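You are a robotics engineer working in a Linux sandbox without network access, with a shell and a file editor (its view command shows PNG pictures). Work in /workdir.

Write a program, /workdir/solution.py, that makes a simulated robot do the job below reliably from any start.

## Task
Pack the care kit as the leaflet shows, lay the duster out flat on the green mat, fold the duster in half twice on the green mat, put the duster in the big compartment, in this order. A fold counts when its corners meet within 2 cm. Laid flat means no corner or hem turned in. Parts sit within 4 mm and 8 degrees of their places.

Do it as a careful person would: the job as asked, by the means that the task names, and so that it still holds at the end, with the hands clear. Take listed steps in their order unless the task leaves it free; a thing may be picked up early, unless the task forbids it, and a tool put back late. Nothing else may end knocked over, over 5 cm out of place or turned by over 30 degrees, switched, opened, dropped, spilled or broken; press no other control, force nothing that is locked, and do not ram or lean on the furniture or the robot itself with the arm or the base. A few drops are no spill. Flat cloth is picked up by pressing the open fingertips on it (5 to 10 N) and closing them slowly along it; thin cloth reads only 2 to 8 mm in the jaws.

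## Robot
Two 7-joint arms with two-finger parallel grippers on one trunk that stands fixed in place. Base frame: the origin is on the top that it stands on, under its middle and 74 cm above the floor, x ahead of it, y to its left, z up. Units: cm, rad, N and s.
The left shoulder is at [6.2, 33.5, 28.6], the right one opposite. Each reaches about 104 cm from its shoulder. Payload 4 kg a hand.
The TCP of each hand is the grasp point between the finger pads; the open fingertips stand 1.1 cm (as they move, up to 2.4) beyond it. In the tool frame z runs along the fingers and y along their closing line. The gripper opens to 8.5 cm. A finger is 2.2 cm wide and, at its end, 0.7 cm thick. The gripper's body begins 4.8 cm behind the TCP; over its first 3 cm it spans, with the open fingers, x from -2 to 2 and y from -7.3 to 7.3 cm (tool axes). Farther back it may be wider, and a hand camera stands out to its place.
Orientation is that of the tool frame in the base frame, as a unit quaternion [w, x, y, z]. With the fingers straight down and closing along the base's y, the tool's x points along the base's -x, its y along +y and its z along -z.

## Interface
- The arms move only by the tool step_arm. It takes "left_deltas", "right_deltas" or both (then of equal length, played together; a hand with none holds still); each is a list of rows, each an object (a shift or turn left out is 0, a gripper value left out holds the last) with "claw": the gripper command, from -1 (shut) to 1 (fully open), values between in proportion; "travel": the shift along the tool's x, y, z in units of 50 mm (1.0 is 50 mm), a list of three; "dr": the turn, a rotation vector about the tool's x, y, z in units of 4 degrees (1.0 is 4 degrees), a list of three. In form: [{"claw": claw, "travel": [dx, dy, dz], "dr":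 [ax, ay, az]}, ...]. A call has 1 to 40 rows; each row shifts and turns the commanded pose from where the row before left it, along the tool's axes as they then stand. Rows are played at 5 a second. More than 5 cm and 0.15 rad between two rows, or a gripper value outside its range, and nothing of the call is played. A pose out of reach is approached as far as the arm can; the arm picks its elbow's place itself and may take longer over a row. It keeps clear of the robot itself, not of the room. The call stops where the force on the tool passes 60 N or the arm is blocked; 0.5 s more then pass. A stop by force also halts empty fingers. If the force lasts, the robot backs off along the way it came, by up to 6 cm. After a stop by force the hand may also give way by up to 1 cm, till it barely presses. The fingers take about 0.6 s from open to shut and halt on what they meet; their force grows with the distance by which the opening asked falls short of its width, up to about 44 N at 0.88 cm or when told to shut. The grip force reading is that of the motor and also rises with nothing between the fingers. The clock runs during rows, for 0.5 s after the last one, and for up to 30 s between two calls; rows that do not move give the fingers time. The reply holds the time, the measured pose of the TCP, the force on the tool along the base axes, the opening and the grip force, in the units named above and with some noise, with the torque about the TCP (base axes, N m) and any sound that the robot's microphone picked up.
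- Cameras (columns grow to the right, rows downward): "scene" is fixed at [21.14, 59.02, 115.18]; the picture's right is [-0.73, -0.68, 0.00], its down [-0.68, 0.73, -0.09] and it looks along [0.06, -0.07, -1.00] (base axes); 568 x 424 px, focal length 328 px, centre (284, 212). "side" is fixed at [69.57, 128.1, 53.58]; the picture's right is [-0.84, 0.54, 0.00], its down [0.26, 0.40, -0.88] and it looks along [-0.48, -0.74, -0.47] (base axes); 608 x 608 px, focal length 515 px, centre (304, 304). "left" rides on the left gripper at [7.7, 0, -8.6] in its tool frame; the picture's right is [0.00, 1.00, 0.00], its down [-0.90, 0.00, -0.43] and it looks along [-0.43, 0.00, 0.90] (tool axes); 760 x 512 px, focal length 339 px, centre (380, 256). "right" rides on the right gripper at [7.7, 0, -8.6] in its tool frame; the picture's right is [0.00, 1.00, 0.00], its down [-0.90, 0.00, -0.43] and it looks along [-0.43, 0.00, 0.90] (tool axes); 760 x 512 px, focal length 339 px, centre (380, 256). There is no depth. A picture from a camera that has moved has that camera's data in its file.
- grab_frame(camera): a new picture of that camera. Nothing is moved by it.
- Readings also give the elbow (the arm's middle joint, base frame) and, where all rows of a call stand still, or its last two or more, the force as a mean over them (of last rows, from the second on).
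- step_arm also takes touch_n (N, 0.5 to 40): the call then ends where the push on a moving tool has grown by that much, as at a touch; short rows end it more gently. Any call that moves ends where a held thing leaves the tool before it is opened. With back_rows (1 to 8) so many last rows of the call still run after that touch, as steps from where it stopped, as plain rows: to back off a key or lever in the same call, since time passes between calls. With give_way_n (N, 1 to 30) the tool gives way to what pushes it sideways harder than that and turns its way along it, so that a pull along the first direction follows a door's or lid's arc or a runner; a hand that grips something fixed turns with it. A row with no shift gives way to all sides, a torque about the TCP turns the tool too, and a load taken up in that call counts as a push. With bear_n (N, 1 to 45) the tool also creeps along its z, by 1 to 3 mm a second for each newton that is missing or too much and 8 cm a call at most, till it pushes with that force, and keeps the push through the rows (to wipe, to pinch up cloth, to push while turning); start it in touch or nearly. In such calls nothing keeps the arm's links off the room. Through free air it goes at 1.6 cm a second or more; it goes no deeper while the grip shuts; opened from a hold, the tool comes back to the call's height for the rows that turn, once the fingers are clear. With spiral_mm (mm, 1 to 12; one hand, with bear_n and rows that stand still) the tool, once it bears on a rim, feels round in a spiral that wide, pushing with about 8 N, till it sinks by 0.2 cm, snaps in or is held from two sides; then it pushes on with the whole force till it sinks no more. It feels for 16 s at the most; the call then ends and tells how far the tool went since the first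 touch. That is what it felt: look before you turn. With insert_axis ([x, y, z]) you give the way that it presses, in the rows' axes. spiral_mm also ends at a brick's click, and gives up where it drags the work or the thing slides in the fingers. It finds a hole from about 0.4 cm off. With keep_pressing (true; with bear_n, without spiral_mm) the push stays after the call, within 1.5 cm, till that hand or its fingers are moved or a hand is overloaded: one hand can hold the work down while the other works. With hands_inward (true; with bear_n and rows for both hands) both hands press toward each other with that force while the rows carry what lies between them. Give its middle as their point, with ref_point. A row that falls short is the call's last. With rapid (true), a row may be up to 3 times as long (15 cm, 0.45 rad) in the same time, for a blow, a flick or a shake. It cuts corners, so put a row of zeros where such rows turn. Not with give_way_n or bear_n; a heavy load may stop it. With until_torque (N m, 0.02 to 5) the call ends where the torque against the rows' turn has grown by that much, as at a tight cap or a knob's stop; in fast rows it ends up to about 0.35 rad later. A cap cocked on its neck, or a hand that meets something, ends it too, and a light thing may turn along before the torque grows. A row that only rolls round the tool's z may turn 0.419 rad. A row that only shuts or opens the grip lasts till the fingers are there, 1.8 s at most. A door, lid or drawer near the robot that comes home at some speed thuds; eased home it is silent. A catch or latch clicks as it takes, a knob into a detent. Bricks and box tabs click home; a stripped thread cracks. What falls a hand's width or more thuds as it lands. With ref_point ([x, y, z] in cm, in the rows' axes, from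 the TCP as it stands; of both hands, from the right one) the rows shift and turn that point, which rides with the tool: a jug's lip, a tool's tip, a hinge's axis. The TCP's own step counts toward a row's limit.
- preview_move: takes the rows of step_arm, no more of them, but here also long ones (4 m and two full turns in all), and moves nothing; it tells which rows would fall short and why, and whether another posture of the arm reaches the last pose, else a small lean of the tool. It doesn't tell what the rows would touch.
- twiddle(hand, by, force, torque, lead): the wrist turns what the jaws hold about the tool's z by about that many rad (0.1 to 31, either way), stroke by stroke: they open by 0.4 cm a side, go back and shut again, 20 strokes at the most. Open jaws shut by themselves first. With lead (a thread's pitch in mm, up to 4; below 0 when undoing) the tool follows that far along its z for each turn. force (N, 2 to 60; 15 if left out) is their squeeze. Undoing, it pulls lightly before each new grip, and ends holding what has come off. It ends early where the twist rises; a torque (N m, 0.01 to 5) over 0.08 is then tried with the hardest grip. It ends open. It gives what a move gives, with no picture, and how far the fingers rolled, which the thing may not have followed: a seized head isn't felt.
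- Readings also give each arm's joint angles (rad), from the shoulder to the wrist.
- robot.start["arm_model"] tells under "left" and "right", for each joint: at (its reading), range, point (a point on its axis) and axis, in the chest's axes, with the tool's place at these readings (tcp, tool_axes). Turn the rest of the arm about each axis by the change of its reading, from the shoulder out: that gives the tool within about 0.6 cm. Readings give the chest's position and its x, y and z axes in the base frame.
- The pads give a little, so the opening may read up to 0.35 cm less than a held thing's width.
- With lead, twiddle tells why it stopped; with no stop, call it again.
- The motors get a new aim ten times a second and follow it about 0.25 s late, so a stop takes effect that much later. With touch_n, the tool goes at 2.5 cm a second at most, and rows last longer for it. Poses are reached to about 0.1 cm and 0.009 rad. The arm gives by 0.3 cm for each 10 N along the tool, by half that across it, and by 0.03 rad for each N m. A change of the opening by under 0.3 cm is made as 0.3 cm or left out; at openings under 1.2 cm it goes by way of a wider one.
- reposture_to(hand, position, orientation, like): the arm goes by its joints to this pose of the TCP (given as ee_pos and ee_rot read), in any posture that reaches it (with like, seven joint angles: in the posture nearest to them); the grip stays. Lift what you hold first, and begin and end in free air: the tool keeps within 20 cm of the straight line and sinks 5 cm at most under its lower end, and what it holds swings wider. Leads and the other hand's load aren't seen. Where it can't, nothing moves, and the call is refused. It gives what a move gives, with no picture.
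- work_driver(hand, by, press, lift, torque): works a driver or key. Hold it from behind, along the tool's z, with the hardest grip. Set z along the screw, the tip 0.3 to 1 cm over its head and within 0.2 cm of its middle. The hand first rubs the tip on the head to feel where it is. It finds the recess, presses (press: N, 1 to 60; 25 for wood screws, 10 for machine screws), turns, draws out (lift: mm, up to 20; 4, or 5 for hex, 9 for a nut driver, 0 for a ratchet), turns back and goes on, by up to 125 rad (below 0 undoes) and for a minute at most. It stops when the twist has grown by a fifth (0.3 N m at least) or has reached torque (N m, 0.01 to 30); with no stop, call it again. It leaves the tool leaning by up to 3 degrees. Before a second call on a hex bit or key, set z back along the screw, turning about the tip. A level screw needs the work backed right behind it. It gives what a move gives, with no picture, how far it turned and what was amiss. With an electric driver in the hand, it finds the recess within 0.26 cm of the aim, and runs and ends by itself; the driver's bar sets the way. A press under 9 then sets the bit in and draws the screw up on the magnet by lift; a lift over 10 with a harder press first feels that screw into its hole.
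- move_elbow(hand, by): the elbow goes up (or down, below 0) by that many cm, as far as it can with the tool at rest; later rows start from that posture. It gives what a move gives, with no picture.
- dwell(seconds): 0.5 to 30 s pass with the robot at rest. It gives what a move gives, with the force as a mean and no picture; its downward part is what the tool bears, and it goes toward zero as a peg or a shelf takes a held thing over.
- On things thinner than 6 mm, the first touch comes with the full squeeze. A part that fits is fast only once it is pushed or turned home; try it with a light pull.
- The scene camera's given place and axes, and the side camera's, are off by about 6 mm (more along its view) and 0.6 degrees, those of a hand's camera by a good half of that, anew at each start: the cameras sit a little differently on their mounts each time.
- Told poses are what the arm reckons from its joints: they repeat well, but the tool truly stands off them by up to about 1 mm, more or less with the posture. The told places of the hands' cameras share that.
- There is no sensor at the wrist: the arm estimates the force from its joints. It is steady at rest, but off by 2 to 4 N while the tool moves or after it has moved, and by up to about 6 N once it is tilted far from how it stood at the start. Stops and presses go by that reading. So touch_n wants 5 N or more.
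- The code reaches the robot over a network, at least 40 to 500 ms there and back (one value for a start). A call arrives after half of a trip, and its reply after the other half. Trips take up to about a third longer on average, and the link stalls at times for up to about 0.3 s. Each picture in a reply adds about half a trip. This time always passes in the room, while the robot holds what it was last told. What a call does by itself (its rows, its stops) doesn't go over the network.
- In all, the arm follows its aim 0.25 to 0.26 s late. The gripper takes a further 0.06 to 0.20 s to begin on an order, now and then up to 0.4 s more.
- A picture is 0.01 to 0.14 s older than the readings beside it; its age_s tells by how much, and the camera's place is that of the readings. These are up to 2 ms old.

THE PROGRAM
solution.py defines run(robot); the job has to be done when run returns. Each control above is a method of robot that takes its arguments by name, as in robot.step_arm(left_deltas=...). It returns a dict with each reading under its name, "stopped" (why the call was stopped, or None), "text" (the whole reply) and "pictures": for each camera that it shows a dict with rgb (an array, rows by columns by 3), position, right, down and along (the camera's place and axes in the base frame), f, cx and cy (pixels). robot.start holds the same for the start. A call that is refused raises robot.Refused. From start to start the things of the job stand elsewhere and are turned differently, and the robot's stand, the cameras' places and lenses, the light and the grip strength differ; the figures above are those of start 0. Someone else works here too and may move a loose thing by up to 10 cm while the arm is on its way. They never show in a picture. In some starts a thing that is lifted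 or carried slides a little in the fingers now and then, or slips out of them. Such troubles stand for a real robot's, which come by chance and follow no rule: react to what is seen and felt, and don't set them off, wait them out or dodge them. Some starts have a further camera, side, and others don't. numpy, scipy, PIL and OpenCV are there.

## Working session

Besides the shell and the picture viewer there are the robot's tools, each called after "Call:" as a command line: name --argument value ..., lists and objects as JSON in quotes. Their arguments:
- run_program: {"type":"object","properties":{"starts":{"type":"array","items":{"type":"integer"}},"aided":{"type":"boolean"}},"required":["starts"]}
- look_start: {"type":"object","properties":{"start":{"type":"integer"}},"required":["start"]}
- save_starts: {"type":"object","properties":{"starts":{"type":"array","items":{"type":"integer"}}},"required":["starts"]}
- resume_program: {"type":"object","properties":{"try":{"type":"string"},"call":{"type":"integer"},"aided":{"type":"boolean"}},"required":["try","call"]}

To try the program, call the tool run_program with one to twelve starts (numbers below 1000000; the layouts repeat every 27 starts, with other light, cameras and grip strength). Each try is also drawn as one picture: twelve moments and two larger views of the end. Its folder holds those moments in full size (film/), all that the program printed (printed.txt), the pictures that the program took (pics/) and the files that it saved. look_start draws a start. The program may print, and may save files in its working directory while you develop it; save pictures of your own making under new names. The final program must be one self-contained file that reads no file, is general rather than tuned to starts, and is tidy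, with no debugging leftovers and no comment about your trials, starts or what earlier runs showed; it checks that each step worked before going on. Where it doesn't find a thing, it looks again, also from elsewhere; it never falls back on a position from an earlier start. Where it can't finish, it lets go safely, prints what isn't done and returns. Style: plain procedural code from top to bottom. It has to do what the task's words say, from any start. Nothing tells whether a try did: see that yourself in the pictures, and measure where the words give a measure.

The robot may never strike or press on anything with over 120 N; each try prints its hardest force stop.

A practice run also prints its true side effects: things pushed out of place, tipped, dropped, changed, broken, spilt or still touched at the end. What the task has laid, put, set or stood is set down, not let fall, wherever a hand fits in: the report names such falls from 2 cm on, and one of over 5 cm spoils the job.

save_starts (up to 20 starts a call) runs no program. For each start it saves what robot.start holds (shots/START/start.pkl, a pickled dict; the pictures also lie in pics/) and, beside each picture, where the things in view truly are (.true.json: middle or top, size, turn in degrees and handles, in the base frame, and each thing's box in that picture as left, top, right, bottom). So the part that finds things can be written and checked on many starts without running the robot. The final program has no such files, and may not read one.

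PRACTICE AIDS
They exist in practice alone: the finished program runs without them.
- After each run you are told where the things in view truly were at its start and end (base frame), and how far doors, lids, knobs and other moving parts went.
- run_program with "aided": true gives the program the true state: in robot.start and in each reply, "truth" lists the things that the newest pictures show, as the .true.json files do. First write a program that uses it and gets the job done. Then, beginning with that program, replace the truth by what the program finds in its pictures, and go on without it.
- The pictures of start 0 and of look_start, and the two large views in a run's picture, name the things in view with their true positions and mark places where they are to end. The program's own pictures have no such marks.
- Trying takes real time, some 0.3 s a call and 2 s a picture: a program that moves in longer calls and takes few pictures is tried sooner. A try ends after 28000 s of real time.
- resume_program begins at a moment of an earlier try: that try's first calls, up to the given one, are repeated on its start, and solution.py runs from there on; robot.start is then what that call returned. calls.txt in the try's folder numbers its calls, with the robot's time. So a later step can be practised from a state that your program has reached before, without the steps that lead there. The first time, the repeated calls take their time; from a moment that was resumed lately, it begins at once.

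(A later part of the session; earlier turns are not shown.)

```bash
cd /workdir; cat src/see.py src/kit.py
```

```text
# ---------------------------------------------------------------- pictures
# A colour is a range of hue in degrees, one of saturation and one of brightness, with the bare table as white.
COLOURS = {"blue": (200, 245, 0.38, 1, 0.08, 9), "purple": (252, 310, 0.28, 1, 0.1, 9), "red": (-20, 12, 0.5, 1, 0.15, 9),
           "green": (98, 130, 0.33, 1, 0.2, 9), "lemon": (41, 98, 0.4, 1, 0.1, 9), "black": (170, 460, 0, 0.45, 0, 0.33),
           "bore": (0, 360, 0, 0.4, 0, 0.6), "steel": (170, 460, 0, 0.33, 0, 0.72), "mat": (115, 170, 0.25, 1, 0.08, 0.75),
           "table": (0, 360, 0, 0.25, 0.45, 9), "brown": (12, 52, 0.33, 1, 0.12, 9), "orange": (18, 48, 0.65, 1, 0.3, 9)}


def picture(hand="left"):
    shot = S["robot"].grab_frame(camera=hand)["pictures"][hand]
    keep(shot, hand)  # DEV
    S["last view"] = prepared(shot, hand, tool_place(measured(hand)), opening(hand))  # DEV
    return prepared(shot, hand, tool_place(measured(hand)), opening(hand))


def prepared(shot, camera, tool, gap):
    """A view: the picture with the bare table as white and the fingers blanked out, and its camera's place and axes."""
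    rgb = shot["rgb"].astype(np.float32)
    if camera not in S["white"]:
        px = rgb[::4, ::4].reshape(-1, 3) + 1
        pale = px[(px[:, 2] > 0.6 * px[:, 0]) & (px[:, 1] < 1.1 * px[:, 0]) & (px[:, 2] < 1.05 * px[:, 0])]
        S["white"][camera] = np.median(pale[pale.sum(1) > 0.7 * np.percentile(pale.sum(1), 95)], axis=0)
    img = rgb / S["white"][camera]
    told = np.array(shot["position"], float), np.column_stack([shot["right"], shot["down"], shot["along"]])
    view = dict(img=img, hsv=cv2.cvtColor(cv2.GaussianBlur(img, (0, 0), 0.7), cv2.COLOR_RGB2HSV), masks={}, told=told,
                f=shot["f"], centre=np.array([shot["cx"], shot["cy"]]) - 0.5)
    view = mounted(view, S["mount"].get(camera, np.zeros(6)))
    half, tip = gap / 2, fingertips(gap)
    finger = [(1.2, half, tip - 0.1), (1.2, half + 0.9, tip - 0.1), (1.2, half + 1.9, tip - 1.6), (1.2, half + 1.9, tip - 4), (1.2, half, tip - 4.3)]
    knuckle = [(1.5, half + 0.2, tip - 4.1), (1.5, half + 3.3, tip - 4.7), (1.5, half / 2 + 5.5, -5.6), (1.5, half / 2 + 0.3, -6)]
    for spots, side in itertools.product((finger, knuckle), (-1, 1)):
        uv = project(view, carried(tool, [(x * face, y * side, z) for x, y, z in spots for face in (-1, 1)]))
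        cv2.fillConvexPoly(img, cv2.convexHull(np.int32(uv)), (np.nan,) * 3)
    return view


def mounted(view, error):
    """The view with its camera shifted and turned on its mount by the six numbers of error."""
    at, R = view["told"]
    return dict(view, at=at + R @ error[:3], R=R @ rot(error[3:]))


def mask_of(view, colour):
    if colour not in view["masks"]:
        low, high, pale, rich, dark, bright = COLOURS[colour]
        hue, saturation, value = np.moveaxis(view["hsv"], -1, 0)
        inside = ((hue - low) % 360 <= high - low) & (saturation >= pale) & (saturation <= rich) & (value >= dark) & (value < bright)
        view["masks"][colour] = inside + 0 * view["img"][..., 0]
    return view["masks"][colour]


def project(view, points):
    d = (np.asarray(points, float) - view["at"]) @ view["R"]
    return view["centre"] + view["f"] * d[..., :2] / np.maximum(d[..., 2:], 1e-3)


def on_plane(view, uv, z):
    d = (np.asarray(uv, float) - view["centre"]) / view["f"]
    ray = np.concatenate([d, np.ones_like(d[..., :1])], -1) @ view["R"].T
    return view["at"] + ray * ((z - view["at"][2]) / ray[..., 2:])


def sample(img, uv):
    """Bilinear values at the pixel places; nan outside of the picture."""
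    uv = np.asarray(uv, np.float32)
    flat = uv.reshape(-1, uv.shape[-2], 2)
    out = cv2.remap(img, flat[..., 0], flat[..., 1], cv2.INTER_LINEAR, borderValue=(np.nan,) * 3)
    return out.reshape(uv.shape[:-1] + img.shape[2:])


def from_above(view, img, corner, size, z, cell):
    """An image of the view as a map of the plane at height z: rows run along x, columns along y."""
    x, y = np.meshgrid(*[corner[k] + cell * np.arange(int(size[k] / cell)) for k in (0, 1)], indexing="ij")
    return sample(img, project(view, np.dstack([x, y, np.full_like(x, z)])))


def edges_near(view, uv, normal, reach, colour=None):
    """The best edge within reach along each outward normal: where the colour ends or, with none, where a pocket's rim is."""
    steps = np.arange(-reach - 2, reach + 2.1, 0.5)
    line = uv[:, None] + steps[:, None] * normal[:, None]
    img = sample(view["img"], line)
    rise = img[:, 6:-2] - img[:, 2:-6]
    if colour is None:
        strength = rise[..., 0] - 2 * np.maximum(0, img[:, 8:, 2] - 0.75 * img[:, 8:, 0])
    elif colour == "bore":
        strength = rise[..., 2] * (img[:, :-8, 2] < 0.6)
    else:
        mask = sample(mask_of(view, colour), line)
        strength = np.linalg.norm(rise, axis=2) * mask[:, :-8] * (1 - mask[:, 8:])
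    strength = np.nan_to_num(strength)
    k = 1 + np.argmax(strength[:, 1:-1], axis=1)
    before, peak, after = [strength[np.arange(len(uv)), k + d] for d in (-1, 0, 1)]
    shift = steps[k + 4] + 0.25 * np.clip((after - before) / np.maximum(2 * peak - before - after, 1e-6), -1, 1)
    return uv + shift[:, None] * normal, peak > 0.08


def edge_fit(outlines, pixels, start, spread, reaches):
    """Varies the numbers, about as far as their spread allows, until a model's outlines lie on the pictures' edges.

    outlines(numbers) lists (view, model points, their outward normals in the picture, colour), and
    pixels(numbers, view, points) projects such points. Returns the numbers and the share of the outlines that was matched.
    """
    numbers = start = np.array(start, float)
    for reach in reaches:
        found, total = [], 0
        for view, points, normal, colour in outlines(numbers):
            uv = pixels(numbers, view, points)
            edge, good = edges_near(view, uv, normal, reach, colour)
            found.append((view, points[good], normal[good], edge[good]))
            total += np.sum(np.isfinite(sample(view["img"], uv)[:, 0]))

        def misfit(scaled):
            return np.concatenate([np.sum((pixels(start + scaled * spread, v, p) - e) * n, axis=1) for v, p, n, e in found] + [scaled])

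        fit = optimize.least_squares(misfit, (numbers - start) / spread, loss="soft_l1", f_scale=0.5, max_nfev=8)
        numbers = start + fit.x * spread
    return numbers, np.sum(np.abs(fit.fun[:-len(start)]) < 1.2) / max(total, 20)


# ---------------------------------------------------------------- the case and the parts
# A place is a 4 x 4 matrix. The case's x runs from the tray to the big compartment; a part's origin is the middle of its foot.
# A size is (length, width) for a rectangle and (diameter,) for a circle. A solid is (colour, middle, size, foot z, top z).
# A hold is the point between the fingertips, the hand's yaw on the part, the part's width there and the least height of the tips
# in the case. A part fits its pocket in so many ways, with this turn; a round one has none. Its rests are how it can lie.
CASE_SIZE, RIM_Z, TRAY_Z, FLOOR_Z, DIVIDER_X = np.array([33.0, 20.0]), 2.6, 1.8, 0.6, -3.25
COMPARTMENT = np.array([6.5, 0.0])
RESTS = {"upright": (0, 0, 0), "toppled": (0, np.pi / 2, 0), "on its side": (np.pi / 2, 0, 0), "flipped": (np.pi, 0, 0)}
ROUND = dict(turn=0, ways=0, rests=("upright", "toppled"))
PARTS = {
    "fret eraser": dict(pocket=(-6.95, -2.05), hole=(4.55, 2.55), height=2.8, turn=0, ways=2, rests=("upright", "toppled", "on its side"),
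                        holds=[((0, 0, 1.4), 0, 2.4, 2.0), ((0, 0, 1.65), np.pi / 2, 4.4, 2.7)],
                        solids=[("green", (0, 0), (4.32, 2.32), 0.06, 2.74)]),
    "string winder": dict(pocket=(-6.55, 5.35), hole=(4.95, 6.95), height=2.2, turn=-np.pi / 2, ways=1, patch=(1.3, -0.85),
                          rests=("upright", "on its side", "flipped"),
                          holds=[((1.89, -1.4, 1.0), 0, 1.9, 2.0), ((1.57, -1.4, 1.0), np.pi / 2, 3.6, 2.0)],
                          entry=[(0.3, 1.7, -0.12), (0.3, 0.75, -0.12), (-0.1, 0.72, -0.12), (-0.05, 0.3, -0.06)],
                          solids=[("blue", (1.89, -1.4), (2.86, 1.79), 0.18, 2.1), ("blue", (0.17, 0.03), (0.72, 4.24), 0.27, 2.1),
                                  ("black", (-1.79, 1.53), (2.89, 1.44), 0.31, 1.99)]),
    "steel slide": dict(ROUND, pocket=(-6.95, -7.05), hole=(2.55,), height=5.5, holds=[((0, 0, 3.0), 0, 2.4, 2.7)],
                        solids=[("bore", (0, 0), (1.88,), 5.5, 5.5), (None, (0, 0), (2.4,), 0, 5.5)], lying=[("steel", (0, 0), (2.0,), 0, 5.5)]),
    "pick tin": dict(ROUND, pocket=(-12.95, 6.45), hole=(4.75,), height=3.0, holds=[((0, 0, 1.7), 0, 4.65, 2.7)],
                     rests=("upright", "toppled", "flipped"), solids=[("red", (0, 0), (4.6,), 2.15, 2.97), (None, (0, 0), (4.5,), 0, 2.15)]),
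    "cleaner bottle": dict(ROUND, pocket=(-12.95, -7.15), hole=(3.35,), height=8.5, holds=[((0, 0, 3.7), 0, 3.2, 2.7)],
                           solids=[("blue", (0, 0), (1.86,), 7.05, 8.45), ("blue", (0, 0), (3.2,), 1.6, 5.4),
                                   (None, (0, 0), (3.1,), 5.6, 6.2), (None, (0, 0), (3.1,), 0, 1.6)]),
    "lemon oil bottle": dict(ROUND, pocket=(-12.95, -2.75), hole=(2.75,), height=7.5, holds=[((0, 0, 2.9), 0, 2.6, 2.7)],
                             solids=[("lemon", (0, 0), (2.56,), 0.08, 5.2), (None, (0, 0), (2.1,), 5.3, 5.9), ("black", (0, 0), (1.8,), 6.0, 7.45)]),
    "string wax stick": dict(ROUND, pocket=(-12.95, 1.35), hole=(2.15,), height=6.4, holds=[((0, 0, 3.5), 0, 2.0, 2.7)],
                             solids=[("purple", (0, 0), (1.93,), 0.08, 6.34)]),
}


def border(middle, size, z, count=24):
    """Points around a circle or a rectangle at the height z, counter-clockwise."""
    around = heading(np.pi / 4 + np.arange(count) * 2 * np.pi / count).T
    if len(size) == 2:
        around /= np.abs(around).max(1, keepdims=True)
    return np.c_[middle + around * size / 2, np.full(count, z)]


def corners_of(solid, sunk=0):
    _, middle, size, foot, top = solid
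    return np.vstack([border(middle, size, z, 24 if len(size) == 1 else 4) for z in (max(foot, sunk), top)])


def outward(along):
    """Normals of an outline that runs clockwise on the screen."""
    return along[:, ::-1] * [1, -1] / (np.linalg.norm(along, axis=1, keepdims=True) + 1e-9)


def fit_case(views, case, calibrate=False):
    """Fits the pockets' rims: the case's place, the left camera's error and the share that was matched."""
    rims = [border(part["pocket"], part["hole"], TRAY_Z, 32) for part in PARTS.values()]
    points = np.vstack([(r + np.roll(r, 1, 0)) / 2 for r in rims])
    along = np.vstack([np.roll(r, 1, 0) - r for r in rims])

    def pixels(numbers, view, points):
        return project(mounted(view, numbers[3:]) if calibrate else view, carried(flat_place(numbers, 0, numbers[2]), points))

    def outlines(numbers):
        return [(v, points, outward(pixels(numbers, v, points + along / 10) - pixels(numbers, v, points)), None) for v in views]

    start = np.r_[case[:2, 3], bearing(case[:, 0]), [0] * 6 * calibrate]
    spread = np.r_[1, 1, 0.02, [0.4, 0.4, 0.4, 0.007, 0.007, 0.007] * calibrate]
    numbers, share = edge_fit(outlines, pixels, start, spread, (14, 7, 4, 2) if calibrate else (8, 3, 2))
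    return flat_place(numbers, 0, numbers[2]), numbers[3:], share


def search_case(view):
    """The rough place of the case, from the pattern of the tray's pockets, or None."""
    cell, corner = 0.3, view["at"][:2] - 45
    cork = np.nan_to_num(from_above(view, view["img"][..., 0] - view["img"][..., 2], corner, (90, 90), TRAY_Z, cell))
    middle = np.mean([p["pocket"] for p in PARTS.values()], axis=0)
    best = (0.45, None)
    for yaw in np.radians(np.arange(0, 360, 4)):
        pattern, used = np.ones((81, 81), np.float32), np.zeros((81, 81), np.float32)
        shapes = [(used, 1, (-9.6, 0), (12.4, 18.6))] + [(pattern, 0, p["pocket"], p["hole"]) for p in PARTS.values()]
        for canvas, value, at, size in shapes:
            ring = carried(flat_place((0, 0), 0, yaw), border(at - middle, size, 0))
            cv2.fillPoly(canvas, [np.int32(ring[:, 1::-1] / cell + 40.5)], value)
        pattern = (pattern - pattern[used > 0].mean()) * used
        match = cv2.matchTemplate(cork, pattern / np.sum(pattern ** 2), cv2.TM_CCORR) / 0.2
        if match.max() > best[0]:
            spot = corner + cell * (np.array(np.unravel_index(match.argmax(), match.shape)) + 40)
            best = match.max(), flat_place(spot, 0, yaw) @ flat_place(-middle, 0, 0)
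    S["match"] = best[0]  # DEV
    return best[1]


def pocket_place(name):
    return S["case"] @ flat_place(PARTS[name]["pocket"], FLOOR_Z, PARTS[name]["turn"])


def upright(place):
    return place[2, 2] > 0.85


def solids_of(name, standing):
    """The part's solids; the slide, a mirror, looks different when it lies."""
    return PARTS[name]["solids"] if standing else PARTS[name].get("lying", PARTS[name]["solids"])


def lowest(name, place):
    return min(carried(place, corners_of(solid))[:, 2].min() for solid in PARTS[name]["solids"])


def silhouettes(name, place, views):
    """For each view and coloured solid of the part: points of its free outline, their normals in the picture and its colour."""
    solids, out = solids_of(name, upright(place)), []
    sunk = TRAY_Z - place[2, 3] if "case" in S and np.linalg.norm((place - pocket_place(name))[:3, 3]) < 0.8 else 0
    corners = [corners_of(solid, sunk) for solid in solids]
    for view in views:
        flat = [project(view, carried(place, c)).astype(np.float32) for c in corners]
        hulls = [cv2.convexHull(uv, returnPoints=False).ravel() for uv in flat]
        for i, (colour, _, _, _, top) in enumerate(solids):
            if colour is None:
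                continue
            hull = np.r_[hulls[i], hulls[i][0]]
            sides = np.diff(flat[i][hull], axis=0)
            run = np.r_[0, np.cumsum(np.linalg.norm(sides, axis=1) + 1e-6)]
            at = (np.arange(32) + 0.5) * run[-1] / 32
            points = np.column_stack([np.interp(at, run, c) for c in corners[i][hull].T])
            normal = outward(sides[np.searchsorted(run, at) - 1])
            outside = project(view, carried(place, points)) + 1.5 * normal
            free = np.ones(32, bool)
            for k, solid in enumerate(solids):
                if k != i and (solid[4] > top or solid[0] == colour and solid[4] == top or not upright(place)):
                    ring = flat[k][hulls[k]]
                    free &= np.any(np.sum((outside[:, None] - ring) * outward(np.roll(ring, -1, 0) - ring), axis=2) > 0, axis=1)
            if free.any():
                out.append((view, points[free], normal[free], colour))
    return out


def fit_part(name, place, views, spread, reach=10):
    """Fits the part's outline, shifting and turning it along the base's axes by about the spread: its place and the matched share."""
    def moved(numbers):
        change = place_of(numbers)
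        change[:3, 3] += place[:3, 3] - change[:3, :3] @ place[:3, 3]
        return change @ place

    numbers, share = edge_fit(lambda n: silhouettes(name, moved(n), views), lambda n, view, points: project(view, carried(moved(n), points)),
                              np.zeros(6), np.maximum(spread, 1e-4), (reach, 4, 2))
    return moved(numbers), share


def likeness(name, place, views, slack=0.2):
    """How well the part's colours fill its outlines at this place and stop there, from -1 to 1."""
    marks = [[]]
    for view, points, normal, colour in silhouettes(name, place, views):
        uv = project(view, carried(place, points))
        margin = max(3.2, slack * view["f"] / np.linalg.norm(place[:3, 3] - view["at"]))
        if colour == "bore":
            inner, ring, outer = [sample(view["img"], uv + k * margin * normal)[:, 2] for k in (-1, 0.5, 1.5)]
            marks.append(np.clip(3 - 4 * inner / (np.fmax(ring, outer) + 1e-3), 0, 1) * np.clip(ring * 5, 0, 1))
        else:
            marks.append(sample(mask_of(view, colour), uv - margin * normal) - sample(mask_of(view, colour), uv + margin * normal))
    marks = np.concatenate(marks)
    return np.nansum(marks) / (np.isfinite(marks).sum() + 8)


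def patches_of(solid, view):
    """The middles of the patches in the view that have the solid's colour and about its size."""
    colour, _, size, foot, top = solid
    _, _, boxes, centres = cv2.connectedComponentsWithStats(np.uint8(mask_of(view, colour) > 0))
    spots = on_plane(view, centres[1:], (foot + top) / 2) - view["at"]
    seen = boxes[1:, 4] * (spots @ view["R"][:, 2] / view["f"]) ** 2 / (size[0] * size[-1])
    return centres[1:][(seen > 0.3) & (seen < 8) & (np.linalg.norm(spots, axis=1) < 70)]


def crossings(patches):
    """The points over the table at which the lines of sight to patches in different views meet."""
    heights, points = np.arange(0.5, 9.5, 0.25)[:, None], []
    for (one, uv), (another, other_uv) in itertools.combinations(patches, 2):
        if one is not another:
            rays = on_plane(one, uv, heights), on_plane(another, other_uv, heights)
            gaps = np.linalg.norm(rays[0] - rays[1], axis=1)
            point = np.mean(rays, axis=0)[gaps.argmin()]
            if gaps.min() < 1.2 and all(np.linalg.norm(point - known) > 0.6 for known in points):
                points.append(point)
    return points


def middle_of(name, place):
    return carried(place, (0, 0, PARTS[name]["height"] / 2))


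def search_part(name, views, fallen):
    """The part's place, or None. It is taken to stand on the table unless it may have fallen."""
    part, best = PARTS[name], (0.4, None)
    taken = [middle_of(n, place) for n, place in S["parts"].items() if n != name]
    for rest in (None,) + (part["rests"] if fallen else ()):
        solid = solids_of(name, rest in (None, "upright"))[0]
        level = (solid[3] + solid[4]) / 2
        patches = [(view, uv) for view in views for uv in patches_of(solid, view)]
        points = crossings(patches) if rest else [on_plane(view, uv, level) for view, uv in patches]
        yaws = np.arange(0, 2 * np.pi, np.pi / 12) if part["ways"] or rest == "toppled" else [0]
        lie = place_of([0, 0, 0, *RESTS[rest or "upright"]]) @ flat_place(np.negative(part.get("patch", (0, 0))), -level, 0)
        seeds = [flat_place(point, point[2], yaw) @ lie for point in points for yaw in yaws]
        seeds = [s for s in seeds if lowest(name, s) < 4 and all(np.linalg.norm(middle_of(name, s) - spot) > 1.7 for spot in taken)]
        spread = [1, 1, 1, 0.2, 0.2, 0.3] if rest else [1, 1, 0, 0, 0, 0.3 * bool(part["ways"])]
        for seed in sorted(seeds, key=lambda seed: -likeness(name, seed, views, 0.4))[:5]:
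            place = fit_part(name, seed, views, spread, 14)[0]
            mark = likeness(name, place, views) - {None: 0, "upright": 0.05}.get(rest, 0.08)
            log("cand", name, rest, mark, off_truth(name, place)) if fallen else None  # DEV
            if mark > best[0] and -0.8 < lowest(name, place) < 4:
                best = mark, place
    S["share"] = best[0]  # DEV
    return best[1]
```

```bash
cd /workdir; cat src/pack.py; cat dev/common.py
```

```text
# ---------------------------------------------------------------- packing
CLEAR_Z, MAT_Z, MAT_HALF = 10.5, 0.2, 17.9


def fly(goal, hand="left", **options):
    """Takes the hand to the pose over everything on the table."""
    now = S["aim"][hand]
    return glide({hand: [raised(now, max(0, CLEAR_Z + 2.5 - now[2])), goal]}, step=4.9, **options)


def view_from(xy, z, yaw):
    fly(pose(xy, z, yaw))
    return picture()


def find_case():
    """Finds the case and, from its pockets seen from three sides, the error of the left camera's mount."""
    for shift, yaw in (((10, 31), 0), ((28, 38), -np.pi / 2), ((5, 52), -np.pi / 2), ((30, 15), -np.pi)):
        views = [view_from(S["shoulder"]["left"][:2] + shift, 28, yaw)]
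        case = search_case(views[0])
        if case is not None:
            middle = case[:2, 3]
            views += [view_from(middle + (-8, 15), 25, -np.pi / 2), view_from(middle + (6, 10), 21, -np.pi)]
            case, error, share = fit_case(views, case, calibrate=True)
            log("CASE", case[:2, 3], bearing(case[:, 0]) * 57.3, error[:3], error[3:] * 57.3, share, S["match"])  # DEV
            if share > 0.5:
                S["mount"]["left"], S["case"] = error, case
                return [mounted(view, error) for view in views]
    raise Unfinished("the case was not found")


def case_in(views):
    """Corrects the case's place by the views. Tells whether it is still about where it was."""
    case, _, share = fit_case(views, S["case"])
    log("case", share, (case - S["case"])[:2, 3])  # DEV
    if share > 0.2:
        S["case"] = case
    return share > 0.2


def note_parts(views, fallen=None):
    """Notes where the unpacked parts are. The slide comes last, as the dark ends of the others look like its bore."""
    for name in sorted(PARTS, key=lambda name: name == "steel slide"):
        place = None if name in S["packed"] else search_part(name, views, name == fallen)
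        if place is not None:
            S["parts"][name] = place
            log("found", name, S["share"], off_truth(name, place))  # DEV


def look_for(name, spots):
    """Looks at these spots, then all around the case, each time from three sides, until the part is seen."""
    S["parts"].pop(name, None)
    for spot in spots + [S["case"][:2, 3] + shift for shift in ((-5, 18), (0, 0), (14, 16), (-18, 12), (2, -22))]:
        views = [view_from(spot - 7 * heading(yaw), 23, yaw) for yaw in (-0.8, -2.3, -3.7)]
        note_parts(views, name)
        if name in S["parts"]:
            return
    raise Unfinished(f"the {name} was not found")


def obstacles(but):
    """Points on the case's walls and on the other parts."""
    walls = np.vstack([border((0, 0), CASE_SIZE - 0.4, RIM_Z, 160), np.linspace((DIVIDER_X, -10, RIM_Z), (DIVIDER_X, 10, RIM_Z), 30)])
    points = [carried(S["case"], walls)]
    for name, place in S["parts"].items():
        if name != but:
            points += [carried(place, border(middle, size, z)) for _, middle, size, *heights in PARTS[name]["solids"] for z in heights]
    return np.vstack(points)


def ground_at(point):
    """The height of what lies under the point: the tray, the big compartment's floor or the table."""
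    x, y, _ = carried(np.linalg.inv(S["case"]), point)
    return 0 if np.any(np.abs([x, y]) > CASE_SIZE / 2) else TRAY_Z if x < DIVIDER_X else FLOOR_Z


def room_for(p, gap, points):
    """The least distance between the points and the gripper that comes down to this pose."""
    x, y, z = np.abs(carried(np.linalg.inv(tool_place(p)), points) - [0, 0, 50]).T
    height = z - 50 + fingertips(gap)
    across = x - np.interp(height, [3, 4, 9, 10], [1.1, 2, 2, 4.3])
    along = y - np.interp(height, [0, 3, 5.5, 8], [gap / 2 + 0.8, gap / 2 + 1.5, gap / 2 + 3.6, gap / 8 + 6.2])
    return np.max([across, along, -height], axis=0).min()


def tips_at(point, yaw, lean, gap):
    """The pose with the middle of the fingertips at the point, leaned so that both tips are equally high."""
    p = pose(point, point[2], yaw, lean * heading(yaw))
    p[:3] -= fingertips(gap) * axes(p)[:, 2]
    return p


def yaw_on(place, hold):
    """The hand's yaw for the hold on a part at this place."""
    return bearing(place[:2, :2] @ heading(hold[1] + np.pi / 2)) - np.pi / 2


def plan_grasp(name, place, goal, holds, ways):
    """The best of the holds on the part, the pose for taking it and the hand's yaw at the goal."""
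    points, best = obstacles(name), (np.inf,)
    for rank, hold in enumerate(holds):
        own, width = yaw_on(place, hold), hold[2]
        tips = carried(place, hold[0])
        tips[2] = max(tips[2] - 0.6 * (not upright(place)), ground_at(tips) + 0.3)
        for lean, yaw in itertools.product((0, 0.08, -0.08, 0.16, -0.16, 0.3, -0.3), own + np.arange(-3, 2) * np.pi if ways else np.arange(-5.5, 1.2, 0.1)):
            if 8 * abs(lean) > best[0]:
                break
            turns = yaw_on(goal, hold) - own + np.arange(-4, 5) * 2 * np.pi / ways if ways else np.array([-np.pi / 2 - yaw])
            grasp = tips_at(tips, yaw, lean, width)
            ends = [tips_at(carried(goal, hold[0]), yaw + turn, lean, width) for turn in turns]
            hard = strain("left", np.array(ends + [grasp, raised(grasp, 9)]), S["aim"]["right"])
            k = np.argmin(hard[:-2] + 0.1 * np.abs(turns))
            toward_leaflet = max(0, S["case"][0, 3] - tips[0] - 14) / 10 * (1 + np.cos(yaw - 0.6))
            cost = (hard[k] + hard[-2] + 0.3 * hard[-1] + 8 * abs(lean) + 0.1 * abs(turns[k]) + toward_leaflet + 0.5 * rank
                    + 5 * max(0, 1.0 - room_for(grasp, width + 1.2, points)))
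            if cost < best[0]:
                best = cost, hold, grasp, ends[k][3]
    log("grasp", name, best, room_for(best[2], best[1][2] + 1.2, points))  # DEV
    return best[1:]


def seize(name, hold):
    """Shuts the fingers on the part. Returns its place in the tool's frame, or None if they hold nothing of its width."""
    grip(["left"], hold[2] - 0.8)
    log("gripped", name, opening("left"), S["reply"]["left_gripper_force"], force("left"))  # DEV
    inside = np.linalg.inv(tool_place(measured("left"))) @ S["parts"][name]
    inside[1, 3] -= carried(inside, hold[0])[1]
    return inside if abs(opening("left") - hold[2] + 0.05) < 0.4 else None


def take(name, goal, holds, ways):
    """Grips the part after a close look. Returns the hold, its place in the tool's frame and the yaw for the goal, or None."""
    hold, grasp, _ = plan_grasp(name, S["parts"][name], goal, holds, ways)
    fly(raised(grasp, CLEAR_Z + 2.3 - grasp[2]), gap=8.5)
    view = picture()
    place = fit_part(name, S["parts"][name], [view], [0.5, 0.5, 0, 0, 0, 0.1 * bool(ways)])[0]
    log("close look", name, likeness(name, place, [view]), off_truth(name, place))  # DEV
    if likeness(name, place, [view]) < 0.3:
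        return None
    S["parts"][name] = place
    hold, grasp, yaw = plan_grasp(name, place, goal, holds, ways)
    if not (move({"left": [raised(grasp, CLEAR_Z + 2.3 - grasp[2])]}, gap=hold[2] + 1.2) and move({"left": [grasp]}, touch_n=9)):
        return None
    inside = seize(name, hold)
    return None if inside is None else (hold, inside, yaw)


def pose_for(place, inside, yaw):
    """The hand's pose, at about this yaw, that has the held part at the place."""
    tool = place @ np.linalg.inv(inside)
    return pose_of(tool[:3, 3], tool[:3, :3], yaw)


def carry(name, inside, goal):
    """Carries the held part, no higher than needed, to over the goal pose. Tells whether it got there."""
    now, points = S["aim"]["left"], obstacles(name)
    near = distance.cdist(points[:, :2], np.linspace(now[:2], goal[:2], 30)).min(1)
    height = max(RIM_Z, np.max(points[:, 2] - np.interp(near, [5, 9, 10, 11], [0, 4, 4, 10]))) + 1.0
    return glide({"left": [raised(p, max(0, height - lowest(name, tool_place(p) @ inside))) for p in (now, goal)]}, step=3)


def holding(hold):
    return "left the tool" not in (S["reply"]["stopped"] or "") and abs(opening("left") - hold[2]) < 0.5


def set_on_mat(name, inside, goal):
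    """Lowers the held part at the goal pose until it touches the mat."""
    goal = raised(goal, MAT_Z - lowest(name, tool_place(goal) @ inside))
    if carry(name, inside, goal):
        move({"left": [raised(goal, 1.2)]}, touch_n=9)
        move({"left": [raised(goal, -0.3)]}, step=0.3, touch_n=6)


def release():
    """Opens the fingers a little, draws them off along themselves and lifts the hand."""
    grip(["left"], min(8.5, opening("left") + 0.9))
    back = S["aim"]["left"].copy()
    back[:3] -= 4 * axes(back)[:, 2]
    move({"left": [back, raised(back, max(0, CLEAR_Z + 2.5 - back[2]))]})
    grip(["left"], 8.5)


def in_hand(name, inside, view):
    """The held part's place in the tool's frame as the view shows it, also when it has slid; None if it is not seen there."""
    tool, turn = tool_place(measured("left")), 0.03 * bool(PARTS[name]["ways"])
    S["inside"] = inside  # DEV
    held, match = fit_part(name, tool @ inside, [view], [0.1, 0.1, 0, 0, 0, turn])
    slid, better = fit_part(name, tool @ inside, [view], [0.3, 0.3, 0.3, 0.1, 0.1, turn], 18)
    log("hover", name, match, better, off_truth(name, tool @ inside), off_truth(name, held), off_truth(name, slid))  # DEV
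    return None if max(match, better) < 0.25 else np.linalg.inv(tool) @ (slid if better > match + 0.2 else held)


def way_in(name, hold, inside, yaw):
    """The hand's poses from over the pocket down into it. The winder goes in with its knob first."""
    part, pocket = PARTS[name], pocket_place(name)
    own = bearing((axes(pose((0, 0), 0, yaw)) @ inside[:3, :3])[:, 0])
    seat = flat_place(pocket[:2, 3], FLOOR_Z, own + (wrap(bearing(pocket[:, 0]) - own, 2 * np.pi / part["ways"]) if part["ways"] else 0))
    way = [pose_for(seat @ place_of([shift, 0, z, 0, tilt, 0]), inside, yaw) for shift, z, tilt in part.get("entry", [(0, 1.7, 0)]) + [(0, -0.05, 0)]]
    return [raised(p, max(0, hold[3] - carried(tool_place(p), [(x, 0, fingertips(hold[2])) for x in (-1.1, 1.1)])[:, 2].min())) for p in way]


def insert(name, hold, inside, yaw):
    """Takes the held part to its pocket and lowers it in. Tells whether it sank; if it will not, it is set on the mat."""
    for _ in range(3):
        hover = raised(way_in(name, hold, inside, yaw)[-1], 2.3)
        if np.linalg.norm((hover - S["aim"]["left"])[:2]) > 1:
            carry(name, inside, hover)
        if holding(hold):
            move({"left": [hover]}, touch_n=9)
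        if not holding(hold):
            return False
        view = picture()
        seen = in_hand(name, inside, view)
        if seen is None:
            break
        inside = seen
        if not case_in([view]):
            find_case()
            continue
        way = way_in(name, hold, inside, yaw)
        move({"left": way[:1]})
        move({"left": way[1:]}, step=0.3, touch_n=6)
        log("down", name, measured("left")[:3] - way[-1][:3], force("left"))  # DEV
        if way[-1][2] + 0.4 < measured("left")[2] < way[0][2] and holding(hold):
            S["reply"] = S["robot"].step_arm(left_deltas=[{}] * 3, bear_n=8, spiral_mm=4, insert_axis=(-axes(S["aim"]["left"])[2]).tolist())
            S["aim"]["left"] = measured("left")
            log("spiral", name, measured("left")[:3] - way[-1][:3], force("left"))  # DEV
        if measured("left")[2] < way[-1][2] + 0.4 or not holding(hold):
            return holding(hold)
    set_on_mat(name, inside, pose(work_spot(), 0, yaw, hover[4:]))
    return False


def work_spot():
    return S["mat"] + (8, 5)


def stand_up(name):
    """One step with a part that has fallen over: it is laid on the free mat or, once there, turned a quarter toward upright."""
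    part, place = PARTS[name], S["parts"][name]
    point, angle, width, least = min(part["holds"][::-1], key=lambda hold: round(abs(place[2, :2] @ heading(hold[1] + np.pi / 2))))
    angle += np.pi * (place[:2, 2] @ heading(yaw_on(place, (point, angle))) < 0)
    hold = (point[0], point[1], 0.4 * part["height"]), angle, width, least
    tips, yaw, quarters = carried(place, hold[0]), wrap(yaw_on(place, hold)), 1 + (place[2, 2] < -0.7)

    def on_mat(quarters):
        tipped = flat_place(work_spot(), 2, -np.pi / 2) @ place_of([0, 0, 0, 0, quarters * np.pi / 2, 0])
        return tipped @ flat_place((0, 0), 0, -angle) @ flat_place(np.negative(point), -hold[0][2], 0)

    if np.linalg.norm(tips[:2] - work_spot()) > 6 or abs(yaw + np.pi / 2) > 0.6:
        held = take(name, on_mat(quarters), [hold], 1)
        if held:
            set_on_mat(name, held[1], pose_for(on_mat(quarters), *held[1:]))
        return
    grasp = tips_at(np.r_[tips[:2], max(tips[2], MAT_Z + 1.1)], yaw, -1.05, width)
    fly(raised(grasp, CLEAR_Z), gap=width + 1.6)
    raise_elbows()
    inside = seize(name, hold) if move({"left": [grasp]}, touch_n=9) else None
    if inside is not None:
        set_on_mat(name, inside, pose_for(on_mat(quarters - 1), inside, yaw))


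def sits(name):
    """Looks at the part's pocket from two sides and tells whether the part sits in it."""
    part, spot, yaw = PARTS[name], pocket_place(name)[:2, 3], S["aim"]["left"][3]
    views = [view_from(spot + shift, CLEAR_Z + 2.5, yaw) for shift in ((0, 0), (12, 0) - 4 * heading(yaw))]
    case_in(views)
    pocket = pocket_place(name)
    place = fit_part(name, pocket, views, [0.1, 0.1, 0.2, 0.05, 0.05, 0.03 * bool(part["ways"])])[0]
    off = np.linalg.norm(middle_of(name, place) - middle_of(name, pocket))
    log("sits", name, likeness(name, place, views), off, np.degrees(np.arccos(min(1, place[2, 2]))), off_truth(name, pocket))  # DEV
    return likeness(name, place, views) > 0.4 and off < 0.35 and place[2, 2] > np.cos(np.radians(7))


def pack(name):
    part, spots = PARTS[name], []
    for attempt in range(9):
        if attempt or name not in S["parts"]:
            look_for(name, spots)
        place = S["parts"][name]
        if np.linalg.norm((place - pocket_place(name))[:3, 3]) < 0.6 and sits(name):
            return
        raise_elbows()
        held = take(name, pocket_place(name), part["holds"], part["ways"]) if upright(place) else stand_up(name)
        sank = held and insert(name, *held)
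        spots = [S["aim"]["left"][:2]]
        release()
        if sank and sits(name):
            return
    raise Unfinished(f"the {name} is not in its pocket")


def pack_kit():
    S.update(parts={}, packed=[])
    note_parts(find_case())
    for name in PARTS:
        pack(name)
        S["parts"][name] = pocket_place(name)
        S["packed"].append(name)

import time
T0=time.time(); TR={}
def fmt(a):
    if isinstance(a,dict): return "{"+", ".join(f"{k}: {fmt(v)}" for k,v in a.items())+"}"
    if isinstance(a,(list,tuple,np.ndarray)): return "["+" ".join(fmt(v) for v in a)+"]"
    if isinstance(a,(float,np.floating)): return f"{a:.2f}"
    return str(a)
def log(*a):
    with open("log.txt","a") as f: f.write(f"[{S.get('calls',0)} t{S['reply'].get('clock',0):.0f} r{time.time()-T0:.0f}] "+" ".join(fmt(x) for x in a)+"\n")
def truth(name):
    return TR.get(name)
def dus(tag=""):
    d=truth("duster")
    if d: log("DUSTER",tag, d["own_corners"], d["lies_open"], "top", d["top_z"])
    return d
class Counted:
    def __init__(s,r): s.r=r; s.start=r.start; s.Refused=r.Refused; TR.update({t['name']:t for t in r.start.get('truth',[])})
    def __getattr__(s,n):
        f=getattr(s.r,n)
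        def g(*a,**k):
            S["calls"]=S.get("calls",0)+1
            r=f(*a,**k)
            for t in r.get("truth",[]): TR[t["name"]]=t
            return r
        return g
def snap(cam):
    return S["robot"].grab_frame(camera=cam)["pictures"][cam]
def show(name,ring,tips=(),chosen=None):
    import pickle
    S["nshow"]=S.get("nshow",0)+1; log("ROUND",S["nshow"],name)
    corner=np.array([0,S["mat"][1]-46]); c=0.2
    a,b=[from_above(v,v["img"],corner,(48,68),0.4,c) for v in S["last views"]]
    im=np.clip(np.nan_to_num(np.where(np.isnan(a),b,a),nan=.3)*190,0,255).astype(np.uint8)[:,:,::-1].copy()
    f=lambda p:tuple(int(round(x)) for x in ((np.array(p[:2])-corner)/c)[::-1])
    d=truth("duster")
    if ring is not None: cv2.polylines(im,[np.int32([f(p) for p in ring])],True,(255,255,255),1)
    if d:
        for i,p in enumerate(d["own_corners"]): cv2.putText(im,str(i),(f(p)[0]-4,f(p)[1]+4),0,0.4,(255,0,0),2)
    for t in tips: cv2.line(im,f(t["at"]),f(t["at"]-2*t["way"]),(0,0,0),1)
    for h,t in (chosen or {}).items(): cv2.circle(im,f(t["at"]),8,(0,0,255) if h=="right" else (255,255,0),2)
    cv2.putText(im,f"{S['nshow']} {name} {d and d['lies_open']}",(3,235),0,0.45,(255,255,255),1)
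    cv2.imwrite(f"v{S['nshow']:02d}.png",im)
    with open("states.pkl","ab") as fh: pickle.dump(dict(n=S["nshow"],name=name,ring=ring,truth=d,chosen=chosen,k=S.get("nkeep"),left_at=S.get("creased"),call=S.get("calls")),fh)
def layout(robot):
    xs=[(1.6,77.1),(-5.5,83.9),(-3.2,95.6),(2.7,84.4),(12.6,87.4),(5.5,88.9),(30.4,88.5),(3.8,83.5),(13.5,88.6),(-13.5,83.5),(39.5,96.8),(9.3,88.3),(-8.9,90.9),(27.9,90.8),(12.9,91.8),(14.9,93.3),(21.3,96.2),(-9.0,88.7),(22.6,87.5),(16.6,86.4),(26.5,93.3),(6.6,95.7),(2.7,75.5),(14.5,95.4),(10.0,87.7),(40.3,96.0),(21.8,96.0)]
    return int(np.argmin(np.linalg.norm(np.array(xs)-truth("cleaner bottle")["centre"][:2],axis=1)))
def remarks():
    return " | ".join(t for t in S["reply"]["text"].split("\n") if t.split(":")[0] not in S["robot"].start and "joints allow" not in t)[:400]
def off_truth(name,place):
    t=truth(name)
    if t is None or place is None: return None
    return middle_of(name,place)-t["centre"], round(wrap(np.degrees(bearing(place[:,0]))-t["yaw"],90),1) if PARTS[name]["ways"] else "", "tilt %d/%s"%(np.degrees(np.arccos(min(1,place[2,2]))),t.get("tilt"))
def keep(shot,hand):
    import pickle,inspect
    S["nkeep"]=S.get("nkeep",0)+1
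    d={k:v for k,v in shot.items() if k!="rgb"}
    d.update(png=cv2.imencode(".png",shot["rgb"])[1],hand=hand,tool=tool_place(measured(hand)),gap=opening(hand),truth=dict(TR),mount=dict(S["mount"]),white=dict(S["white"]),case=S.get("case"),parts=dict(S.get("parts",{})),by=[f.function for f in inspect.stack()[2:5]],inside=S.get("inside"),mat=S.get("mat"),edge=S.get("edge"))
    pickle.dump(d,open(f"k{S['nkeep']:03d}.pkl","wb"))
def trace(x):
    import pickle
    with open("trace.pkl","ab") as f: pickle.dump((S.get("calls"),x),f)
def true_corners(): return np.array(truth("duster")["own_corners"])
def rel(tag):
    if truth("duster"): c=true_corners(); log("HOLD",tag,{h:(opening(h),np.sort(np.linalg.norm(c-tips_of(measured(h)),axis=1))[:2]) for h in HANDS})
def seen(ring,folds,taken):
    d=truth("duster")
    if d:
        c=true_corners(); log("SEEN",folds,int(taken),"open",d["lies_open"],"top",d["top_z"],"dist",distance.pdist(c[:,:2]),"z",c[:,2],"mid",c.mean(0)[:2]-S["mat"],c)
    if S["reply"]["clock"]>S.get("limit",1e9): show("end",ring); raise Unfinished("dev limit")
```

```bash
cd /workdir; cat dev/bench.py dev/e22.py dev/e16.py dev/e8.py dev/v17.py dev/sum.py
```

```text
import os
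def ticket():
    for k in range(999):
        try: os.mkdir(f"/tmp/bench/{k}"); return k
        except FileExistsError: pass
def bench(robot,run):
    import pickle,glob
    begin(Counted(robot))
    d=pickle.load(open(sorted(glob.glob(f"/workdir/runs/{run}/k*.pkl"))[-1],"rb")); S.update(mount=d["mount"],white=d["white"],mat=d["mat"],edge=d["edge"],case=d["case"])
    v=S["v"]=VARS[ticket()%len(VARS)]; log("VARIANT",v); dus("start"); return v
def true_box():
    c=true_corners()[:,:2]; k=np.argsort(bearing((c-c.mean(0)).T)); return c[k],k
def tipped(point,z,yaw,lean):
    p=pose((0,0),0,yaw,lean); p[:3]=np.r_[point,z]-tips_of(p); return p
def err(tag,pairs):
    c=true_corners(); log("ERR",tag,[np.r_[(c[a]-c[b])[:2],c[a][2],c[b][2]] for a,b in pairs],"open",truth("duster")["lies_open"],"top",truth("duster")["top_z"])
VARS=[dict(lean=0.09,d0=1.3),dict(lean=0.2,d0=1.6)]
def jaws(p,way,gap,lean):
    """pose with the inner fingertip at the tips of p"""
    q=p.copy(); closing=heading(p[3]+np.pi/2); q[4:]+=lean*closing*np.sign(closing@way); R=axes(q)
    q[:3]=tips_of(p)-fingertips(gap)*R[:,2]-gap/2*R[:,1]*np.sign(R[:2,1]@way); return q
def run(robot):
    v=bench(robot,"031_start33"); sign={"left":1,"right":-1}; edge=S["edge"]; yaw={h:-np.pi/2-sign[h]*np.pi/4 for h in HANDS}
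    C=true_box()[0]; u=unit(C[2]-C[1]); w=across(u)
    ways={"right":unit(w+u),"left":unit(w-u)}; at={"right":C[1],"left":C[2]}; todo=list(HANDS)
    for k,d in enumerate(v["d0"]+0.3*np.arange(6)):
        base={h:upright_at(at[h]+d*ways[h],surface(at[h])+0.15,bearing(-ways[h])-np.pi/2) for h in todo}; g=d+0.9
        gaps=np.r_[g,g,np.linspace(g,0,7),0,0]; P={h:[jaws(base[h],ways[h],x,v["lean"]) for x in gaps] for h in todo}
        if not k:
            for h in sorted(todo): fly(raised(P[h][0],10),h,gap=g)
            raise_elbows()
        move({h:[raised(P[h][0],z) for z in (2.5,2,1.2,0.5,0.1)] for h in todo},gap=g)
        move(P,gap=gaps,bear_n=6); move({h:[raised(P[h][-1],2)] for h in todo},step=1); log("pinched",d); rel("pinched")
        todo=[h for h in todo if h not in held()]
        if not todo: break
    if not todo:
        span=np.linalg.norm(span_now()); y0={h:S["aim"][h][3] for h in HANDS}
        glide({h:[upright_at((36,41+sign[h]*span/2),z,y0[h]+t*(yaw[h]-y0[h])) for t,z in ((0.2,12),(0.6,24),(1,33))] for h in HANDS})
        move({h: [shifted(S["aim"][h], (0, sign[h] * 3))] for h in HANDS}, step=0.4, touch_n=4); log("span",span,span_now(),opening("left"),opening("right")); span=np.linalg.norm(span_now())-0.9; dus("hanging")
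        last={h:low_pose(h,np.array([13.5,41+sign[h]*span/2]),0.6,yaw[h],raised(S["aim"][other(h)],99),0.1)[1] for h in HANDS}
        glide({h:[upright_at((a,41+sign[h]*span/2),z,yaw[h]) for a,z in ((edge+2,33),(edge+1,22),(edge-9,10),(22,3))]+[last[h]] for h in HANDS},step=3); dus("laid"); rel("pinched still")
    grip(HANDS,3); dus("open"); glide({h:[raised(S["aim"][h],3)] for h in HANDS},step=3); picture("left"); picture("right"); glide({h:[raised(S["aim"][h],6)] for h in HANDS},step=3)
    ring=look_at_duster(0.4,False); show("flat",ring); has_shape(ring,(SIDE,SIDE),1,1,1); dus("end")
RNG=np.random.default_rng()
def run(robot):
    begin(Counted(robot)); S["limit"]=480
    S["v"]=dict(slack=RNG.choice([0.7,1.5]),d2=RNG.choice([3.3,4.0]),back=2.0); log("VARIANT",S["v"])
    try:
        park("right"); find_case(); find_mat(); duster_job(); log("DONE")
    except Unfinished as e: print(e); log("FAIL",e)
def sabotage(name, tilt, xy, z):
    """drops the part on purpose"""
    part=PARTS[name]
    hold,inside,yaw=take(name,pocket_place(name),part["holds"][-1:],part["ways"])
    g=pose(S["case"][:2,3]+xy,z,-np.pi/2,tilt*heading(-np.pi/2))
    carry(name,inside,g); grip(["left"],8.5); S["robot"].dwell(seconds=1)
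    spots=[S["aim"]["left"][:2]]; release()
    log("DROPPED",name,truth(name))
    look_for(name,spots)
def run(robot):
    begin(Counted(robot))
    S["mat"]=np.array(truth("green mat")["top"][:2]); L=layout(robot)
    raise_elbows()
    try:
        tests={0:[("steel slide",.6,(8,14),8),("string wax stick",.6,(6,0),8)],4:[("lemon oil bottle",.6,(-9,2),9),("fret eraser",.9,(6,0),7)],
               7:[("cleaner bottle",.6,(6,12),9),("steel slide",.6,(6,0),8)]}.get(L)
        if tests:
            S.update(parts={}, packed=[]); note_parts(find_case())
            for t in tests:
                try:
                    sabotage(*t); pack(t[0]); S["parts"][t[0]]=pocket_place(t[0]); S["packed"].append(t[0])
                except Unfinished as e: print(e)
        else: pack_kit()
    except Unfinished as e:
        print("Not done:", e)
    log("END")
import sys; sys.path.insert(0,'/workdir/dev')
import off,cv2,numpy as np,glob,os,pickle
G=off.source('head','motion','see'); rows=[]
for r in sys.argv[1:]:
    d=glob.glob(f'/workdir/runs/{r}_*')[0]+'/'
    os.system(f'grep -hE "VARIANT|ERR|MISS|pinched|span|shape|DUSTER|stroked" {d}log.txt | cut -d"]" -f2- | cut -c1-200 | sed "s/\\.\\([0-9]\\)0\\b/.\\1/g"')
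    K=sorted(glob.glob(d+'k*.pkl')); v,_=off.kept(G,K[-2])
    T=[np.clip(np.nan_to_num(G['from_above'](v,v['img'],np.array([7,13]),(38,49),0.4,0.11),nan=.3)*200,0,255).astype(np.uint8)[:,:,::-1]]
    P=[pickle.load(open(k,'rb')) for k in K]
    T+=[cv2.resize(cv2.imdecode(p['png'],1)[170:400,240:520,::-1],(420,345)) for p in P if p['tool'][2,3]<15][:3]
    rows.append(np.hstack((T+[np.zeros((345,420,3),np.uint8)]*3)[:4]))
cv2.imwrite('/tmp/a.png',np.vstack(rows))
"""sum.py RUN: one line per round"""
import sys,glob,re
num=lambda s:[float(x) for x in re.findall(r'-?\d+\.\d+',s)]
for d in sorted(glob.glob(f'/workdir/runs/{sys.argv[1]}_*')):
    if len(sys.argv)>2 and d.split('start')[1] not in sys.argv[2:]: continue
    print('==',d.split('/')[-1],end=' '); line=''
    for l in open(d+'/log.txt'):
        b=l.split('] ',1)[1].strip()
        if b.startswith('VARIANT'): print(b[8:])
        elif b.startswith('SEEN'):
            n=num(b); print(line+' -> %.2f'%n[0]+(' z'+','.join('%.1f'%x for x in n[8:12]) if n[0]>.93 or b[5]!='0' else '')+(' d'+','.join('%.1f'%x for x in n[2:8]) if b[5]!='0' else ''),end=''); line='\n'; op=n[0]; fo=b[5]
        elif b.startswith('shape?'):
            n=num(b)
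            if op>.93 or fo!='0': print(' | a%.2f %.2f s'%(n[2],n[3])+','.join('%.1f'%x for x in n[4:8])+' b'+','.join('%.1f'%x for x in n[8:12]),end='')
        elif b.startswith('ROUND'): line+=b[6:]
        elif b.startswith('HOLD'):
            n=num(b); line+=' ['+' '.join('%.2f@%.1f'%(n[k],n[k+1]) for k in (0,3) if n[k]<2.5)+']'
        elif b.startswith('SHORT') and 'touch' not in b.lower() and 'grown' not in b: line+=' SHORT'
        elif b.startswith('stretched'): n=num(b); line+=' span%.1f>%.1f'%(n[0],n[2])
        elif b.startswith('DUSTER trailed'): line+=' trail'
        elif b.startswith(('DONE','FAIL')): line+=b
    print(line)
```

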